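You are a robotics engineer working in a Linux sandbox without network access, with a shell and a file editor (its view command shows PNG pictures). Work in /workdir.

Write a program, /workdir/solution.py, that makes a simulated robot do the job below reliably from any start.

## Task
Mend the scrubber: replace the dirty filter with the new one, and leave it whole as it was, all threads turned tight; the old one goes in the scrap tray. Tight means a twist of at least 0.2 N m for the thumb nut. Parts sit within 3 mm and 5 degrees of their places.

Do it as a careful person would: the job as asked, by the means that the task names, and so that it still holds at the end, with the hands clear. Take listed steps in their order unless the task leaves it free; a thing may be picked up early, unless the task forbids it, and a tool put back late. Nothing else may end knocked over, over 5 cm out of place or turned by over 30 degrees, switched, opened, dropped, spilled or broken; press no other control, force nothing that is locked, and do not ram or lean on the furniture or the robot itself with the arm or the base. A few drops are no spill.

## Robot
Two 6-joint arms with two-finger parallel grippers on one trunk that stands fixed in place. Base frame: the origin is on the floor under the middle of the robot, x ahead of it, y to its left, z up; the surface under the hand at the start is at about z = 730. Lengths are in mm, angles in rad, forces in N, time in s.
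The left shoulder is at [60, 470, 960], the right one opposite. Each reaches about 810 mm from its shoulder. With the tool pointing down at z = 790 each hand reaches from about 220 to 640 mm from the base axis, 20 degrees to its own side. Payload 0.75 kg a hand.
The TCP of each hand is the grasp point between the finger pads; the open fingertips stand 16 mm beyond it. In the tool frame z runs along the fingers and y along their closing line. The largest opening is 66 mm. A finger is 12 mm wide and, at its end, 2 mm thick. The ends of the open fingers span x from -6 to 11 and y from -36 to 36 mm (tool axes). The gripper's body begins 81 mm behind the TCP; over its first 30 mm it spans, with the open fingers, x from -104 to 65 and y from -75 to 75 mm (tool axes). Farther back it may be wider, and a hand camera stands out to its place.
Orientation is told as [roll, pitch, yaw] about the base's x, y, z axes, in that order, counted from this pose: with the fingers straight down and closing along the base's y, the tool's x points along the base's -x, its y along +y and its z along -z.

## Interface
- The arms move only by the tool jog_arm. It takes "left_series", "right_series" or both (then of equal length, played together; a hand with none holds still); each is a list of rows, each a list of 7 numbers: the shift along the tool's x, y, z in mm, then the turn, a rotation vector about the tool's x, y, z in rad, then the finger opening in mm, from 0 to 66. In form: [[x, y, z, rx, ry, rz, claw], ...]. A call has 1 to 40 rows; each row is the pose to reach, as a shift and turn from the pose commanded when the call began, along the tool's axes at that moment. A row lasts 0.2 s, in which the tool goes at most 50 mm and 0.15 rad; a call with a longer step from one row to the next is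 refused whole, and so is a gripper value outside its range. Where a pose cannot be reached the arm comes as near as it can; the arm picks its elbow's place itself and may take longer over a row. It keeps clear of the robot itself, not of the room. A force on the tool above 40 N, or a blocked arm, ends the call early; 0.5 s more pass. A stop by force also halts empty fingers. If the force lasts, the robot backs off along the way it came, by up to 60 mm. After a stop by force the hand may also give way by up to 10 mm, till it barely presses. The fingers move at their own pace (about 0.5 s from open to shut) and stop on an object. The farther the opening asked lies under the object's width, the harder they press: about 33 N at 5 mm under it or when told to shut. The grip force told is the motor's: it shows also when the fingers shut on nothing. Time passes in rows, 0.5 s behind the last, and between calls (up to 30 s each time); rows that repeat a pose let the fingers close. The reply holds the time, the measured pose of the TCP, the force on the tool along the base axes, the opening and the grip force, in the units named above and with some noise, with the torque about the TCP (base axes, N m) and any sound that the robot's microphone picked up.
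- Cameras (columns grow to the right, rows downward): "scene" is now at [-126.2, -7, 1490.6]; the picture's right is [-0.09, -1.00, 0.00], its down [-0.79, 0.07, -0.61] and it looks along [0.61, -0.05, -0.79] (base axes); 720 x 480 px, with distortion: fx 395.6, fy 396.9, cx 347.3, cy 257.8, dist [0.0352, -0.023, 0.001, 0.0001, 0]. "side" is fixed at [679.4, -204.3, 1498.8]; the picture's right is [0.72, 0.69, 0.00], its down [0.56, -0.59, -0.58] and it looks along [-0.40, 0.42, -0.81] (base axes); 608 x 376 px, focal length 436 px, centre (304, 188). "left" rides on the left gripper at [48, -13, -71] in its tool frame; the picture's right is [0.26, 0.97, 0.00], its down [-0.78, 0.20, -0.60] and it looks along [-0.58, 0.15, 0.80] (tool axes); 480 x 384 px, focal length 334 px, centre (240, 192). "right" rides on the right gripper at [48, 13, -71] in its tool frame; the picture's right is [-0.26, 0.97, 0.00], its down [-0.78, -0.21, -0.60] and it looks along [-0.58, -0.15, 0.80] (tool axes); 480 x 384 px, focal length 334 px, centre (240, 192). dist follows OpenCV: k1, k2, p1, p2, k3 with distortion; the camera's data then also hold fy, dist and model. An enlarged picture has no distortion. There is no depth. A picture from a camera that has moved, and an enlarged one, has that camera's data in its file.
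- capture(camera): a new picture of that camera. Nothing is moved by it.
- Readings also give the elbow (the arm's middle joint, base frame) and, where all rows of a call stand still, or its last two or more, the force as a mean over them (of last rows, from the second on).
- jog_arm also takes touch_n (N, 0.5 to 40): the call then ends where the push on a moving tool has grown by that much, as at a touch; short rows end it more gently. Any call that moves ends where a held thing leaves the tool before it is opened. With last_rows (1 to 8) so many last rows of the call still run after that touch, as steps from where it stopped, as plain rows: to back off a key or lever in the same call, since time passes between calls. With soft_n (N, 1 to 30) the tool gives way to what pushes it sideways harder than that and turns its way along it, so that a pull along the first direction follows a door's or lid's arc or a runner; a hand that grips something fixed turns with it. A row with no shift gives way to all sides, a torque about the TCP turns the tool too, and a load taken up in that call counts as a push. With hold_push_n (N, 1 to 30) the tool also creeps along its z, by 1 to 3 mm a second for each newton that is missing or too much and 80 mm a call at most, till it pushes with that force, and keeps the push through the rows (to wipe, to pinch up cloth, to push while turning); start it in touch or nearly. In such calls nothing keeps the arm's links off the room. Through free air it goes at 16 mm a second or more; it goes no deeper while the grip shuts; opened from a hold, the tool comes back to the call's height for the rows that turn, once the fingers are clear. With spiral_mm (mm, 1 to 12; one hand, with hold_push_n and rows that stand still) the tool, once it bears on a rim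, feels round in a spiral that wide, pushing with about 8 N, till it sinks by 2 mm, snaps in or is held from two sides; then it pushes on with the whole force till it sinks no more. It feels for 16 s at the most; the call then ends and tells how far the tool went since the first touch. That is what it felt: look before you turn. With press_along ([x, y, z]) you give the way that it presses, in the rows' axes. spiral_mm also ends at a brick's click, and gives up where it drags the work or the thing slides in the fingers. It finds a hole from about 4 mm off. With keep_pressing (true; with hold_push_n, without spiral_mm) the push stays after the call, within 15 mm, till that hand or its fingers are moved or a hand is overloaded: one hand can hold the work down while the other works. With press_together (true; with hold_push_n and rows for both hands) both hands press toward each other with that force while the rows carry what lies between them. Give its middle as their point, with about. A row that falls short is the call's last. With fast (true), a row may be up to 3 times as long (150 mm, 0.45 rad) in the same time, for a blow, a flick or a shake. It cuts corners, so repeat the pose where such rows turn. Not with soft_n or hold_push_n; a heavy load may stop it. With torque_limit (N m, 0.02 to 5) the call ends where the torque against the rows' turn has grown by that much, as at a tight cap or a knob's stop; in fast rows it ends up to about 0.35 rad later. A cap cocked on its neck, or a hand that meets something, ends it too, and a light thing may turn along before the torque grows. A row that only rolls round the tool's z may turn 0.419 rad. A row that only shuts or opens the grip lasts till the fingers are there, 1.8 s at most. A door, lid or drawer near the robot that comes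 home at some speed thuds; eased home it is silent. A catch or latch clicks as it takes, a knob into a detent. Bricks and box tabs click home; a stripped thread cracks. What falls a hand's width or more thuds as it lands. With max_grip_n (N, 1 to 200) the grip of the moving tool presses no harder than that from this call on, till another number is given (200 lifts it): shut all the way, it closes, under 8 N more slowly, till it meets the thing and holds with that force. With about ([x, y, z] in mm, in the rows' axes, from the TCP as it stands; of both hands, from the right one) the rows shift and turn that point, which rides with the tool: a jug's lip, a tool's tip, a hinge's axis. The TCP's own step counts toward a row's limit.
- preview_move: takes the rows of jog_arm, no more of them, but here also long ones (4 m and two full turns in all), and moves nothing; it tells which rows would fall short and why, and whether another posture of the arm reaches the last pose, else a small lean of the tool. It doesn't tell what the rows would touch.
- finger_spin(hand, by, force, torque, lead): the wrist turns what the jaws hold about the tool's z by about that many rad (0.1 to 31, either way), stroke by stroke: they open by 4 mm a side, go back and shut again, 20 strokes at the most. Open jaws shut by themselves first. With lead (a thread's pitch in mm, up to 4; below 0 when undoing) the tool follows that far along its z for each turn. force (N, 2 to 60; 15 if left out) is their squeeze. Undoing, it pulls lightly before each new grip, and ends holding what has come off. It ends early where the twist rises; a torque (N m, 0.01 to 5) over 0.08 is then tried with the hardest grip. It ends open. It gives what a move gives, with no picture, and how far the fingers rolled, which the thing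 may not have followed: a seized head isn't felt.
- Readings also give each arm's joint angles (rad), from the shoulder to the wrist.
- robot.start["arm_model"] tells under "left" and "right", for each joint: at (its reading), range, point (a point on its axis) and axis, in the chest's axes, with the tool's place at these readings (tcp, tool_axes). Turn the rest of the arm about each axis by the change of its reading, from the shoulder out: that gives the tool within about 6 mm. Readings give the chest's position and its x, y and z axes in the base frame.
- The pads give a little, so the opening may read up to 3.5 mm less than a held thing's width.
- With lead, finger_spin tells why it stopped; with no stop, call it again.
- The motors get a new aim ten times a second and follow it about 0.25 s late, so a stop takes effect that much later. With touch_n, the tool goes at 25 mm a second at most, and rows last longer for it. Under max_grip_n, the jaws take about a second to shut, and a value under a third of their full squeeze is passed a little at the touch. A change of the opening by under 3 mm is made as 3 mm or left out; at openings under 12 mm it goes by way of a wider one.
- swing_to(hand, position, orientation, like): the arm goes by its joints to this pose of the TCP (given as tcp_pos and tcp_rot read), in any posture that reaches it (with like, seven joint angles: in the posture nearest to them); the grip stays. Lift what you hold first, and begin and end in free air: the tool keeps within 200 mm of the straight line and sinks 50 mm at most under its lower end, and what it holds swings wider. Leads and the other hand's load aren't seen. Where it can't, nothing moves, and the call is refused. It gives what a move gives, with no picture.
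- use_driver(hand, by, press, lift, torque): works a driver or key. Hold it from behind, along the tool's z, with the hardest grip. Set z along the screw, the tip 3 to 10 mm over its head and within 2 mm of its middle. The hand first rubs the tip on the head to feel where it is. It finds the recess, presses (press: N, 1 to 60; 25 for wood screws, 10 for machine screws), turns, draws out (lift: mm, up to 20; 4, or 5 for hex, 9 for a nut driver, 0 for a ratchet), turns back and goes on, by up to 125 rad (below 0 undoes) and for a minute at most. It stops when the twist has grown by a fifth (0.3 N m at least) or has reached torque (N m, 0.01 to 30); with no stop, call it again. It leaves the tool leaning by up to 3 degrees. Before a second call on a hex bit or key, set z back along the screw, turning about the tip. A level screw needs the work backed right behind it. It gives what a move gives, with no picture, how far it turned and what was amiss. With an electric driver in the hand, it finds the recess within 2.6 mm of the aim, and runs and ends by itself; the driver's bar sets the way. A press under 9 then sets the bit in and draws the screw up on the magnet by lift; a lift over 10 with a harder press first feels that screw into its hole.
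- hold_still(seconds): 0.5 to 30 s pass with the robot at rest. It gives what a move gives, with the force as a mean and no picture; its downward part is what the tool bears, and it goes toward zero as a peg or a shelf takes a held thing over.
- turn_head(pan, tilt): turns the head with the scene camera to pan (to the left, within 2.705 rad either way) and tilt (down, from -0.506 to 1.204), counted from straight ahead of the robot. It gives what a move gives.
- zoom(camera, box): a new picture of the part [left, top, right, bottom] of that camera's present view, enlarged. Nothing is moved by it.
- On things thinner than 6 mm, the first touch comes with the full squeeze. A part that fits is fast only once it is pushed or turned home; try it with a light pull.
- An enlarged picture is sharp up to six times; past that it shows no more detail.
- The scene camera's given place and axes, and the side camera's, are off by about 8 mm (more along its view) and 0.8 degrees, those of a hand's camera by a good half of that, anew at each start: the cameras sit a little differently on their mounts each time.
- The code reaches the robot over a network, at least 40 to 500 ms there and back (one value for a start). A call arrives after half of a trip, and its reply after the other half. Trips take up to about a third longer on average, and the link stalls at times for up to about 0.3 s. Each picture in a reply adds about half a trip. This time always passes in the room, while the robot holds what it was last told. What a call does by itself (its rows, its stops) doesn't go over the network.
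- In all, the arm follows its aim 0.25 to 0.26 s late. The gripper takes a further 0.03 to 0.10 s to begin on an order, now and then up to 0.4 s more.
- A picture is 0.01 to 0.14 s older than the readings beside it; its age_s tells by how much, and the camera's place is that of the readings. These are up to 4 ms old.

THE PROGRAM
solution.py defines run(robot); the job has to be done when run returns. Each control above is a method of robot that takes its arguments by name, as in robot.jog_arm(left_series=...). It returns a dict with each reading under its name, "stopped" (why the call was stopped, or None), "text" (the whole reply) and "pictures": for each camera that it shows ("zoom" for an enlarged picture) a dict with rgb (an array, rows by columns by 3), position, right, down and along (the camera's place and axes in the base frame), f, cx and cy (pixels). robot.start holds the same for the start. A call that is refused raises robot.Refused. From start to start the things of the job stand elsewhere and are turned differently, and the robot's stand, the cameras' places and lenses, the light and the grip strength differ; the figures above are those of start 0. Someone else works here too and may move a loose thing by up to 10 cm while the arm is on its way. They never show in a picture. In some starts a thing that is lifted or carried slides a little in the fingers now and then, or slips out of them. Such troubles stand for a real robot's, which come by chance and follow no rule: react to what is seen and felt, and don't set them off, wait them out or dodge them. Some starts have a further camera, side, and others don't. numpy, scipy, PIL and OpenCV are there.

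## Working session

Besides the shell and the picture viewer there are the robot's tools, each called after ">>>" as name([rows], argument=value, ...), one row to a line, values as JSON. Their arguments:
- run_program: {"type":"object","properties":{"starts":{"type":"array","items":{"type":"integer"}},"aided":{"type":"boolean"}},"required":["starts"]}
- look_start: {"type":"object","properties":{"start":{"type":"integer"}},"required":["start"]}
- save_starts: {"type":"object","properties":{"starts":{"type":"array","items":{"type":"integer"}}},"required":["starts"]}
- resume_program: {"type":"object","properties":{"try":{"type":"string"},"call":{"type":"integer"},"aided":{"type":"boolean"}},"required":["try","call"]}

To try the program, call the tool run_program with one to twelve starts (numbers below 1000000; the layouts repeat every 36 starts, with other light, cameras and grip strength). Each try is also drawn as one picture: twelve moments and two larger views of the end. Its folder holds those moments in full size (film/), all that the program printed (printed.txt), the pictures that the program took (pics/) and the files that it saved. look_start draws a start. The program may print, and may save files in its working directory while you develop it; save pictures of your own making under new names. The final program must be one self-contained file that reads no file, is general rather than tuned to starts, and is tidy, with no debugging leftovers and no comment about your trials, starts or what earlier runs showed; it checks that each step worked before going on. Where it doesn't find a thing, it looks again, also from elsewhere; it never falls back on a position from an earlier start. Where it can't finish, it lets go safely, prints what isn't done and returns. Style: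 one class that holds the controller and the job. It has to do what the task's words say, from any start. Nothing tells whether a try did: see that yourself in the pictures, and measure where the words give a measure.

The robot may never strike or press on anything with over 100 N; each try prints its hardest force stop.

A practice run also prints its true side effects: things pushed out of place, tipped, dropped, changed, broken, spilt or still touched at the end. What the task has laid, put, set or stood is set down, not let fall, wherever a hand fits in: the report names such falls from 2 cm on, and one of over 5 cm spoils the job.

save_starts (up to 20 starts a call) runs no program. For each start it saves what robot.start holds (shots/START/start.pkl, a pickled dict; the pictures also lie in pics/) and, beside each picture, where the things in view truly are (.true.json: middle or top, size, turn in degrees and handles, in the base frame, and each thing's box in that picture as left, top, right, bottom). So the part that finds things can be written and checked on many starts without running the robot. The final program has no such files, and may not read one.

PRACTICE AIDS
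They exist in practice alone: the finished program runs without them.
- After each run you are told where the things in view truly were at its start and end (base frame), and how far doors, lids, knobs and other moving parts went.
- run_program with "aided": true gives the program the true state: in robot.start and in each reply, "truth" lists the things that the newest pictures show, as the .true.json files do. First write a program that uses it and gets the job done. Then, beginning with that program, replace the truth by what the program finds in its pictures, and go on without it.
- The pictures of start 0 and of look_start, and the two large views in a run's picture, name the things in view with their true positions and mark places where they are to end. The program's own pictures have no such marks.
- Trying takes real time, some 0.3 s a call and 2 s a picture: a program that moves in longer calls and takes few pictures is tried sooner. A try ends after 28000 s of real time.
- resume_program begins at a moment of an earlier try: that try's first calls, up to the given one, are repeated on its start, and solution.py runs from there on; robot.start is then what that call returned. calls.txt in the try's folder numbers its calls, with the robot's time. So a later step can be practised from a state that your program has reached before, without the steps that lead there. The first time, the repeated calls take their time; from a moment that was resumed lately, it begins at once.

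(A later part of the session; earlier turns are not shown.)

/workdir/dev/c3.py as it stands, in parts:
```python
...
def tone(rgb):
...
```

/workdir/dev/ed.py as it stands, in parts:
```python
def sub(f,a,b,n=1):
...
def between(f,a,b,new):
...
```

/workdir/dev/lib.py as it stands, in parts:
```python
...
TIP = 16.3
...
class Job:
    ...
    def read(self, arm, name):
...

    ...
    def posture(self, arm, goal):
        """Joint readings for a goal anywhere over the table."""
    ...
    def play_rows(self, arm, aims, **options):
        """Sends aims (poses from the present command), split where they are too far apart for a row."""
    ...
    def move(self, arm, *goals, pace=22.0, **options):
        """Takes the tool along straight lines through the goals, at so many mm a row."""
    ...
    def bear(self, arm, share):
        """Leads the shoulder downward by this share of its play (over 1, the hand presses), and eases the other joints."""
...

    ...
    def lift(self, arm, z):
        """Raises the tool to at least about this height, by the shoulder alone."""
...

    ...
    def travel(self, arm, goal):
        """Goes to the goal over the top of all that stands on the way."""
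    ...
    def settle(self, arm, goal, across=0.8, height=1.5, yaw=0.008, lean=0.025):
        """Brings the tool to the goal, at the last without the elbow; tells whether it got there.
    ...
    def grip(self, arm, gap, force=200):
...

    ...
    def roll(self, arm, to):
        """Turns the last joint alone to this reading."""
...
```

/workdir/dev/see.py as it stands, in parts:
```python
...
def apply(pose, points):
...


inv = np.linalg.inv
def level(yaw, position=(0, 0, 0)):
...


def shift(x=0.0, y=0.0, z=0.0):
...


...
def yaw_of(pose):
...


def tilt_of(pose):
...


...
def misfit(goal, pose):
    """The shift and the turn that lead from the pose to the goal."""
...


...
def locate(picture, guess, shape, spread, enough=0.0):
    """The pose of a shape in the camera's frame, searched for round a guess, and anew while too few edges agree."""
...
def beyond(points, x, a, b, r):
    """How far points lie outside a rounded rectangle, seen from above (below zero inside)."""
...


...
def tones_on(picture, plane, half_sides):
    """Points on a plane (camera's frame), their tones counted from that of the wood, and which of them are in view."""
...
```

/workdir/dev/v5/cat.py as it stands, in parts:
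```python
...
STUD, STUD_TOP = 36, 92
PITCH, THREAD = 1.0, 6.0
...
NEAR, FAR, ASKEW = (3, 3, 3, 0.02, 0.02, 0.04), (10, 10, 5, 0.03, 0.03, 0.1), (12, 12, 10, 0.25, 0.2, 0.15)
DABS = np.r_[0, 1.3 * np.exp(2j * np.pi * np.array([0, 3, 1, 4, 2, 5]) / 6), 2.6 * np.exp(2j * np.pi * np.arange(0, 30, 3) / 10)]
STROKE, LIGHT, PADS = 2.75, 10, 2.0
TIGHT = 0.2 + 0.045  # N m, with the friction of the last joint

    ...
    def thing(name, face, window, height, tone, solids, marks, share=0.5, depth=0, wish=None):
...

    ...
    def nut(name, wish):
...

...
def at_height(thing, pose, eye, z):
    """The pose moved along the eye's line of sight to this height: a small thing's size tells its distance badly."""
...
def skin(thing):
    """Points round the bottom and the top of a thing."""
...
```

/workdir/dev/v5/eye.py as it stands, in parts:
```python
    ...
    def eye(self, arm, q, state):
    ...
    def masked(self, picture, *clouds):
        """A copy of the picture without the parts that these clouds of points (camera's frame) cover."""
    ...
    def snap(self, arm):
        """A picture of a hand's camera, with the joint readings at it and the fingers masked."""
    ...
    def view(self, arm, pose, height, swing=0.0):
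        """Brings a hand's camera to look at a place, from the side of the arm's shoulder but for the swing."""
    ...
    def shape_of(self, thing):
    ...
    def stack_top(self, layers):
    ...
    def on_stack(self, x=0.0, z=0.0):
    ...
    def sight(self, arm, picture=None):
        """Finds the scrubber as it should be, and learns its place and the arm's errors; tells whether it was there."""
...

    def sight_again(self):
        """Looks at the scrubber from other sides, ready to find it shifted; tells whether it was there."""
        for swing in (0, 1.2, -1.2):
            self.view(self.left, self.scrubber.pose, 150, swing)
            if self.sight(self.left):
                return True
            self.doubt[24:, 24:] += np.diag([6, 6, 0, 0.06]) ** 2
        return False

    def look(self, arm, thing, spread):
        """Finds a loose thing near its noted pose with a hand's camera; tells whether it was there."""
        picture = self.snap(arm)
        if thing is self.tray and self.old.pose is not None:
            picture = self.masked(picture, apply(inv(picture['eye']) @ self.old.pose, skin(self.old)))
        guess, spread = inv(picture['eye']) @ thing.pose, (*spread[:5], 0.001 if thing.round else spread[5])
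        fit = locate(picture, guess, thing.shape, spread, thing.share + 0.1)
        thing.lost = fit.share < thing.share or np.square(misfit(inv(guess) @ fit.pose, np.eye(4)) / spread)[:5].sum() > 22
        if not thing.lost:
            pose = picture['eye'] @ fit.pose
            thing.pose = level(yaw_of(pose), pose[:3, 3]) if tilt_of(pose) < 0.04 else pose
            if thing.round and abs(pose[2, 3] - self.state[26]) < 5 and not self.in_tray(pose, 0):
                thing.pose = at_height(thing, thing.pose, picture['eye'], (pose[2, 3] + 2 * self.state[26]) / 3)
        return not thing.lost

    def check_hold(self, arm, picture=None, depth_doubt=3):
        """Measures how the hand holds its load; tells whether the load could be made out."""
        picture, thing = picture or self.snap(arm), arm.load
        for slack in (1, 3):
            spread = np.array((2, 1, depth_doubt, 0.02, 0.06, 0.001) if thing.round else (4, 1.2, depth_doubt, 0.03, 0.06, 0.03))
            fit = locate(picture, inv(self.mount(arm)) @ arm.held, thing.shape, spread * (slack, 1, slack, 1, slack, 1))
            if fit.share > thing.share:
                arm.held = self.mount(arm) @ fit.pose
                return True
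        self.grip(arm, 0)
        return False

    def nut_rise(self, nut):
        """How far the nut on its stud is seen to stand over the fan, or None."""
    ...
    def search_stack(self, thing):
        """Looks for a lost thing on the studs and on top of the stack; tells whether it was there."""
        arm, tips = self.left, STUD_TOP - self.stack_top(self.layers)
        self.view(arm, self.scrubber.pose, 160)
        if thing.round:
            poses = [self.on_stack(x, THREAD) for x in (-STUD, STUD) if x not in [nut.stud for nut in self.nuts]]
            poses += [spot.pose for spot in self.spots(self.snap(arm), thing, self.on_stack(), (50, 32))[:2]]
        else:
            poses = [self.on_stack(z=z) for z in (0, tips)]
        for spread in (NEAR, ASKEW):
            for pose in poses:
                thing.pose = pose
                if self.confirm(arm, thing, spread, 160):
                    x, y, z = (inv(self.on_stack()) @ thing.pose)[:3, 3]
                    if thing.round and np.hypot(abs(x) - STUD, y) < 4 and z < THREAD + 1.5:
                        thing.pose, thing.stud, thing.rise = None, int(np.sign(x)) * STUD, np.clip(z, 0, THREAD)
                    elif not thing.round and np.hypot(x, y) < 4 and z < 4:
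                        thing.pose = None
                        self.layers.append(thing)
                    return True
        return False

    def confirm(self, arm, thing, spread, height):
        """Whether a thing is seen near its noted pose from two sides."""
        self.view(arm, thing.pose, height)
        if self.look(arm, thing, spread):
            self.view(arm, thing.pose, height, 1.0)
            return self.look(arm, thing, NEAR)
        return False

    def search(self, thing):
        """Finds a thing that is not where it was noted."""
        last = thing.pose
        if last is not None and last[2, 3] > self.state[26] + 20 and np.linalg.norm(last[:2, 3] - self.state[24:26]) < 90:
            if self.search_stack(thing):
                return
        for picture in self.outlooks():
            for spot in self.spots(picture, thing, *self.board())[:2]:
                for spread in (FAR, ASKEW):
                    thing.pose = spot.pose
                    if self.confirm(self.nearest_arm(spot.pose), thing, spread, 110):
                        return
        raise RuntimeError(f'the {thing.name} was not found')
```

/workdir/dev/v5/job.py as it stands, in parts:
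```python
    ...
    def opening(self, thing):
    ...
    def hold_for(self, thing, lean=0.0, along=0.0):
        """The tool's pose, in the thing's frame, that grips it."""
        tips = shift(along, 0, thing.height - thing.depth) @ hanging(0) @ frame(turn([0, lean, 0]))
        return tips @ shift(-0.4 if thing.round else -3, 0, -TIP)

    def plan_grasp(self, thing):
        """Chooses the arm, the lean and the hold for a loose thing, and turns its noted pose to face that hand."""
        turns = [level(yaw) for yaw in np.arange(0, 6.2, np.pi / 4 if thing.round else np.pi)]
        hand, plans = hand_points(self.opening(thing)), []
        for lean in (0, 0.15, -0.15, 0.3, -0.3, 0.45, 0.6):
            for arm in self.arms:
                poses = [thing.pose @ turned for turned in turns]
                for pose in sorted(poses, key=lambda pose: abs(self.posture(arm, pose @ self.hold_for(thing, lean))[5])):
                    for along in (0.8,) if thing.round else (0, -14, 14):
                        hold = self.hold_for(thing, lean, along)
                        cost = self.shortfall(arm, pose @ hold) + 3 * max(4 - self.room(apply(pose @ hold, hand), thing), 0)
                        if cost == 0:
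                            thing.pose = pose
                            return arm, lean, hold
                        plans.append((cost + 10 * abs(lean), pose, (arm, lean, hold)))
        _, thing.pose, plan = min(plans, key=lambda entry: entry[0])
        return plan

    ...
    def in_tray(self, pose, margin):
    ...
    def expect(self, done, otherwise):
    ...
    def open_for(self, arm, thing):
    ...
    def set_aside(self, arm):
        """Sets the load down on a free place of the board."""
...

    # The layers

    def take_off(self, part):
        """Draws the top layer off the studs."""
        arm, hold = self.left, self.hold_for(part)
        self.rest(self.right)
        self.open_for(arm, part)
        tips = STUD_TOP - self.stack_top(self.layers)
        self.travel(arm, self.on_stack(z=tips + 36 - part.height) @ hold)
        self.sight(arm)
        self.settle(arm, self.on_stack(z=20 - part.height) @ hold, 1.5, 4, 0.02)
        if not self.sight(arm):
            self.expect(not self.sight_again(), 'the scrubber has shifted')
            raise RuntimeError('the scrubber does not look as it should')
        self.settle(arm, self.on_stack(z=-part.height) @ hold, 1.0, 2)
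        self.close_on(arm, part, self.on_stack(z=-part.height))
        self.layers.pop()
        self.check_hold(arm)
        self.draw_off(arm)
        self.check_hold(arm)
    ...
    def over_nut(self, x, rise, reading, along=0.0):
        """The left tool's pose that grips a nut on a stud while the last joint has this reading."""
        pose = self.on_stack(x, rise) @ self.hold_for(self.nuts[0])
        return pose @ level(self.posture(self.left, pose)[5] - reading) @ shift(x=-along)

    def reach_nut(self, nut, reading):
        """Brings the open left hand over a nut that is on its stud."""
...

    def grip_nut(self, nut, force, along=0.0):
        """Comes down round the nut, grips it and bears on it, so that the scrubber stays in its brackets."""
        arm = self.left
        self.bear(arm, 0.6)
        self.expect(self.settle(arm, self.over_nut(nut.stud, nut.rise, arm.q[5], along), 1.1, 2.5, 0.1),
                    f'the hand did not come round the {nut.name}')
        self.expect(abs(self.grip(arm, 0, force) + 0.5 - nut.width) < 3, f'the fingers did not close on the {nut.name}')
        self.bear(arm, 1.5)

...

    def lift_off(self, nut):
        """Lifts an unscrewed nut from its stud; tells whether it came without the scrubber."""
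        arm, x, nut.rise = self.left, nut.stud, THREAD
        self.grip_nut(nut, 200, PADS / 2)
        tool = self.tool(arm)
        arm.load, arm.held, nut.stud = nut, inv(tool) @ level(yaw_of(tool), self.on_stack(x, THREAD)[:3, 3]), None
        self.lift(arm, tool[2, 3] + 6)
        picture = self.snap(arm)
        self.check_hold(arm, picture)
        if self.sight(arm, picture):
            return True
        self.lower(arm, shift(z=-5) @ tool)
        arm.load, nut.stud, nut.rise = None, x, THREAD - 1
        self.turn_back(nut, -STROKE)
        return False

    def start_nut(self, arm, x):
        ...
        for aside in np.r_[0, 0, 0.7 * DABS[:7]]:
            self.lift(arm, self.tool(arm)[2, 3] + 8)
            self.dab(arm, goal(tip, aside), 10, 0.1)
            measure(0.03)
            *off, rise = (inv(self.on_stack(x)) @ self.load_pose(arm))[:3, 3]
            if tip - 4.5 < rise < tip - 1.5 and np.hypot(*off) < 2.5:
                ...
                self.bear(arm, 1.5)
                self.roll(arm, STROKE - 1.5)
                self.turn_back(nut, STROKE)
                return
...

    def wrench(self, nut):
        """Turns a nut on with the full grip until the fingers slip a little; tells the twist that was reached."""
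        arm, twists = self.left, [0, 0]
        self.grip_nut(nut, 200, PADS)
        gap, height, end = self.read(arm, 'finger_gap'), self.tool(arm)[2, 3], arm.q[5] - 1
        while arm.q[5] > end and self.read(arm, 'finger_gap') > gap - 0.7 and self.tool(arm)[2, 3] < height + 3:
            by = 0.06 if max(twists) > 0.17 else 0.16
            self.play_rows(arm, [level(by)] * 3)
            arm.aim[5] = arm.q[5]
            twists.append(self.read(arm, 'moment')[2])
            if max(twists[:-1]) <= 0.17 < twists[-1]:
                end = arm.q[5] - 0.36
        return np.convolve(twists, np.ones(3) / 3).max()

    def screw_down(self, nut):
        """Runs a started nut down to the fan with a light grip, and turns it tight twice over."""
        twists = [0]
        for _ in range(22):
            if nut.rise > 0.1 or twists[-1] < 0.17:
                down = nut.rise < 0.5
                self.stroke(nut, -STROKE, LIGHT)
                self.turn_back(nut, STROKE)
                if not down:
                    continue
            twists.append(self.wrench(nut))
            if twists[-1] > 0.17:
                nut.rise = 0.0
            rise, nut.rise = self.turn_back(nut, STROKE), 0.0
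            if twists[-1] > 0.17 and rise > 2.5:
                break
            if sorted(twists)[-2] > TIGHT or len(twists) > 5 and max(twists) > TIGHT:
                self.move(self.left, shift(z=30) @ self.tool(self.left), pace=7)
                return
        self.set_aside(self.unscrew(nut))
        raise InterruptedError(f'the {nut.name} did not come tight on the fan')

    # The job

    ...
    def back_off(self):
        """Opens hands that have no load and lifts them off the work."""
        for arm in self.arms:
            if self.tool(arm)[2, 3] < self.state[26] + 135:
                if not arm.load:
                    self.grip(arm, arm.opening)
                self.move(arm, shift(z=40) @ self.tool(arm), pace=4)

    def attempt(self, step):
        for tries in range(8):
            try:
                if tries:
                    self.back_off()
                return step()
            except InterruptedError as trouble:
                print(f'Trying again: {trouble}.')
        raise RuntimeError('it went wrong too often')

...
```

```bash
cd /workdir/dev; python - <<'E'
from ed import *
between('job.py',"    def grip_nut(self","    def lift_off(self",'''    def grip_nut(self, nut, force, along):
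        """Comes down round the nut and grips it above the fan, so far from the pads' edge that it can't be squeezed out."""
        arm = self.left
        for _ in range(5):
            self.bear(arm, 0.6)
            self.expect(self.settle(arm, self.over_nut(nut.stud, nut.rise + 0.8, arm.q[5], along), 1.1, 2.5, 0.1),
                        f'the hand did not come round the {nut.name}')
            self.expect(abs(self.grip(arm, 0, force) + 0.5 - nut.width) < 3, f'the fingers did not close on the {nut.name}')
            x, _, z = (inv(self.tool(arm)) @ self.on_stack(nut.stud, 6))[:3, 3]
            if abs(x - along) < 1.8 and z > TIP - 3.5:
                return
            self.grip(arm, self.opening(nut))
        raise InterruptedError(f'the {nut.name} does not come to the middle of the pads')

    def twirl(self, nut, to):
        """Turns the gripped nut until the last joint has this reading, and keeps count of its turns."""
        arm, start = self.left, self.left.q[5]
        try:
            self.roll(arm, to)
        finally:
            nut.rise = max(nut.rise + (arm.q[5] - start) * PITCH / (2 * np.pi), 0)

    def stroke(self, nut, to):
        """Turns a loose nut with a light grip, which does not rock the scrubber; the hand keeps it from riding up."""
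        self.grip_nut(nut, LIGHT, PADS / 2)
        self.bear(self.left, 1.0)
        self.twirl(nut, to)

    def turn_back(self, nut, reading):
        """Opens, turns back well clear of the fan, and tells how high the nut is seen to stand."""
        arm = self.left
        self.bear(arm, 0.3)
        self.grip(arm, self.opening(nut))
        self.lift(arm, self.over_nut(nut.stud, nut.rise + 7, reading)[2, 3])
        self.roll(arm, reading)
        rise = self.nut_rise(nut)
        self.expect(rise is not None, f'the {nut.name} is not seen on its stud')
        nut.rise = max(np.clip(nut.rise, rise - 1.6, rise + 1.6), 0)
        return rise

    def loosen(self, nut):
        self.grip_nut(nut, 200, PADS)
        self.bear(self.left, 1.5)
        self.twirl(nut, 0.9 - STROKE)
        if self.read(self.left, 'moment')[2] < -0.16:
            nut.rise = 0.0

    def unscrew(self, nut):
        """Turns a nut off its stud and keeps it in the hand."""
        self.reach_nut(nut, -STROKE)
        for _ in range(20):
            if nut.rise < 0.1:
                self.loosen(nut)
            else:
                self.stroke(nut, min(STROKE, (THREAD + 0.6 - nut.rise) * 2 * np.pi / PITCH - STROKE))
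            off = nut.rise > THREAD + 0.5
            self.turn_back(nut, 0 if off else -STROKE)
            if off and self.lift_off(nut):
                return self.left
        raise InterruptedError(f'the {nut.name} does not come off')

''')
sub('job.py',"""        self.grip_nut(nut, 200, PADS / 2)
        tool = self.tool(arm)""","""        self.grip_nut(nut, 200, PADS / 2)
        tool = self.tool(arm)""")
sub('job.py',"""                self.roll(arm, STROKE - 1.5)
""","""                self.twirl(nut, STROKE - 1.5)
""")
between('job.py',"    def wrench(self","    # The job",'''    def wrench(self, nut):
        """Turns a nut on with the full grip until the fingers slip a little; tells the twist that was reached."""
        arm, twists = self.left, [0, 0]
        self.grip_nut(nut, 200, PADS)
        self.bear(arm, 1.5)
        gap, height, end = self.read(arm, 'finger_gap'), self.tool(arm)[2, 3], arm.q[5] - 1.8
        while arm.q[5] > end and self.read(arm, 'finger_gap') > gap - 0.7 and self.tool(arm)[2, 3] < height + 3:
            self.play_rows(arm, [level(0.06 if max(twists) > FIRM else 0.2)] * 3)
            arm.aim[5] = arm.q[5]
            twists.append(self.read(arm, 'moment')[2])
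            if max(twists[:-1]) <= FIRM < twists[-1]:
                end = arm.q[5] - 0.33
        return np.convolve(twists, np.ones(3) / 3).max()

    def screw_down(self, nut):
        """Runs a started nut down to just over the fan, since a light grip would slip off there, and turns it tight twice over."""
        arm, twists = self.left, [0]
        for _ in range(22):
            if nut.rise > 0.15:
                self.stroke(nut, max(-STROKE, arm.q[5] - (nut.rise - 0.08) * 2 * np.pi / PITCH))
                self.turn_back(nut, STROKE)
                continue
            twist, nut.rise = self.wrench(nut), 0.0
            rise = self.turn_back(nut, STROKE)
            if twist < FIRM:
                continue
            if rise > 2.5:
                self.set_aside(self.unscrew(nut))
                raise InterruptedError(f'the {nut.name} bound on its thread')
            twists, nut.rise = sorted(twists + [twist]), 0.0
            if twists[-2] > TIGHT or len(twists) > 4 and twists[-1] > TIGHT:
                self.move(arm, shift(z=30) @ self.tool(arm), pace=7)
                return
        raise RuntimeError(f'the {nut.name} could not be turned tight')

''')
sub('job.py',"""pose @ level(self.posture(self.left, pose)[5] - reading) @ shift(x=-along)""","""pose @ level(self.posture(self.left, pose)[5] - reading) @ shift(x=-along)""")
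sub('job.py',"tips @ shift(-0.4 if thing.round else -3, 0, -TIP)","tips @ shift(0 if thing.round else -3, 0, -TIP)")
sub('job.py',"for along in (0.8,) if thing.round","for along in (-PADS / 2,) if thing.round")
sub('cat.py',"STROKE, LIGHT, PADS = 2.75, 10, 2.0\nTIGHT = 0.2 + 0.045  # N m, with the friction of the last joint","STROKE, LIGHT, PADS = 2.75, 10, 2.8\nFIRM, TIGHT = 0.15, 0.2 + 0.045  # N m, with the friction of the last joint")
sub('job.py','''        """Opens hands that have no load and lifts them off the work."""
        for arm in self.arms:
            if self.tool(arm)[2, 3] < self.state[26] + 135:
                if not arm.load:
''','''        """Lifts the hands off the work; those without a load first let go of what they grip."""
        for arm in self.arms:
            if self.tool(arm)[2, 3] < self.state[26] + 135:
                if not arm.load and self.read(arm, 'finger_gap') > 20:
''')
sub('job.py','''                if tries:
                    self.back_off()
''','''                if tries:
                    self.back_off()
                    if not self.left.load and any(nut.stud for nut in self.nuts):
                        self.sight_again()
''')
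sub('job.py','''    # The layers

''','''    # The layers

    def reseat(self, pose):
        """Takes the scrubber, which has ridden up on its brackets, by its top and slides it until it can drop between them."""
        arm = self.left
        hold = shift(z=self.stack_top(self.layers) - self.fan.height) @ self.hold_for(self.fan)
        self.open_for(arm, self.fan)
        self.travel(arm, pose @ shift(z=max(STUD_TOP - self.stack_top(self.layers), 0) + 24) @ hold)
        self.settle(arm, pose @ shift(z=20) @ hold, 1.5, 4)
        self.settle(arm, pose @ hold, 1.5, 2.5)
        if abs(self.grip(arm, 0) + 1 - self.fan.width) < 4:
            downhill = 3.5 * pose[:2, 2] / max(np.hypot(*pose[:2, 2]), 0.05)
            place = level(yaw_of(self.scrubber.pose), (*self.scrubber.pose[:2, 3] + downhill, pose[2, 3]))
            self.move(arm, place @ inv(level(yaw_of(pose), pose[:3, 3])) @ self.tool(arm), pace=2)
        self.bear(arm, 0.5)
        self.grip(arm, arm.opening)
        self.move(arm, shift(z=34) @ self.tool(arm), pace=7)

''')
between('eye.py',"    def sight_again(self","    def check_hold(self",'''    def sight_again(self):
        """Looks at the scrubber from other sides, ready to find it shifted or off its seat; tells whether it is as it should be."""
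        arm = self.left
        for swing in (0, 1.2, -1.2) * 2:
            self.view(arm, self.scrubber.pose, 150, swing)
            picture = self.snap(arm)
            fit = locate(picture, inv(picture['eye']) @ self.scrubber.pose, self.shape_of(self.scrubber), (5, 5, 3, 0.06, 0.03, 0.08), 0.72)
            pose = picture['eye'] @ fit.pose
            if fit.share > 0.55 and (tilt_of(pose) > 0.035 or pose[2, 3] > self.state[26] + 4):
                self.reseat(pose)
            elif self.sight(arm, picture):
                return True
            else:
                self.doubt[24:, 24:] += np.diag([3, 3, 0, 0.03]) ** 2
        return False

    def look(self, arm, thing, spread, picture=None):
        """Finds a loose thing near its noted pose with a hand's camera; tells whether it was there."""
        picture = picture or self.snap(arm)
        if thing is self.tray and self.old.pose is not None:
            picture = self.masked(picture, apply(inv(picture['eye']) @ self.old.pose, skin(self.old)))
        guess, spread = inv(picture['eye']) @ thing.pose, (*spread[:5], 0.001 if thing.round else spread[5])
        fit = locate(picture, guess, thing.shape, spread, thing.share + 0.1)
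        thing.lost = fit.share < thing.share or np.square(misfit(inv(guess) @ fit.pose, np.eye(4)) / spread)[:5].sum() > 22
        if not thing.lost:
            pose = picture['eye'] @ fit.pose
            thing.pose = level(yaw_of(pose), pose[:3, 3]) if tilt_of(pose) < 0.04 else pose
            if thing.round and abs(pose[2, 3] - self.state[26]) < 5 and not self.in_tray(pose, 0):
                thing.pose = at_height(thing, thing.pose, picture['eye'], (pose[2, 3] + 2 * self.state[26]) / 3)
        return not thing.lost

''')
between('eye.py',"    def confirm(self","    def search(self",'''    def confirm(self, arm, thing, spread, height):
        """Whether a thing is seen near its noted pose from two sides, and in its own colour."""
        self.view(arm, thing.pose, height)
        if self.look(arm, thing, spread):
            self.view(arm, thing.pose, height, 1.0)
            picture = self.snap(arm)
            if self.look(arm, thing, NEAR, picture) and thing is not self.tray:
                points, tones, seen = tones_on(picture, inv(picture['eye']) @ thing.pose @ shift(z=thing.height), (130, 130))
                face = seen & (beyond(points, *thing.face) < -1.5) & (beyond(points, *thing.window) > 2)
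                thing.lost = not face.any() or abs(np.median(tones[face, 2]) - thing.tone[2]) > 0.35
        return not thing.lost

''')
sub('eye.py','''                    x, y, z = (inv(self.on_stack()) @ thing.pose)[:3, 3]
                    if thing.round and np.hypot(abs(x) - STUD, y) < 4 and z < THREAD + 1.5:
                        thing.pose, thing.stud, thing.rise = None, int(np.sign(x)) * STUD, np.clip(z, 0, THREAD)
''','''                    x, y, z = (inv(self.on_stack()) @ thing.pose)[:3, 3]
                    if z < -3:
                        thing.lost = True
                        continue
                    if thing.round and np.hypot(abs(x) - STUD, y) < 4 and z < THREAD + 1.5:
                        thing.pose, thing.stud, thing.rise = None, int(np.sign(x)) * STUD, THREAD if z > THREAD - 1.5 else max(z - 1, 0)
''')
E
grep -n "hold_for" job.py | head -30
```

```text
20:    def hold_for(self, thing, lean=0.0, along=0.0):
32:                for pose in sorted(poses, key=lambda pose: abs(self.posture(arm, pose @ self.hold_for(thing, lean))[5])):
34:                        hold = self.hold_for(thing, lean, along)
159:        hold = shift(z=self.stack_top(self.layers) - self.fan.height) @ self.hold_for(self.fan)
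174:        arm, hold = self.left, self.hold_for(part)
207:        off = self.hold_for(thing) @ arm.held
249:        pose = self.on_stack(x, rise) @ self.hold_for(self.nuts[0])
```

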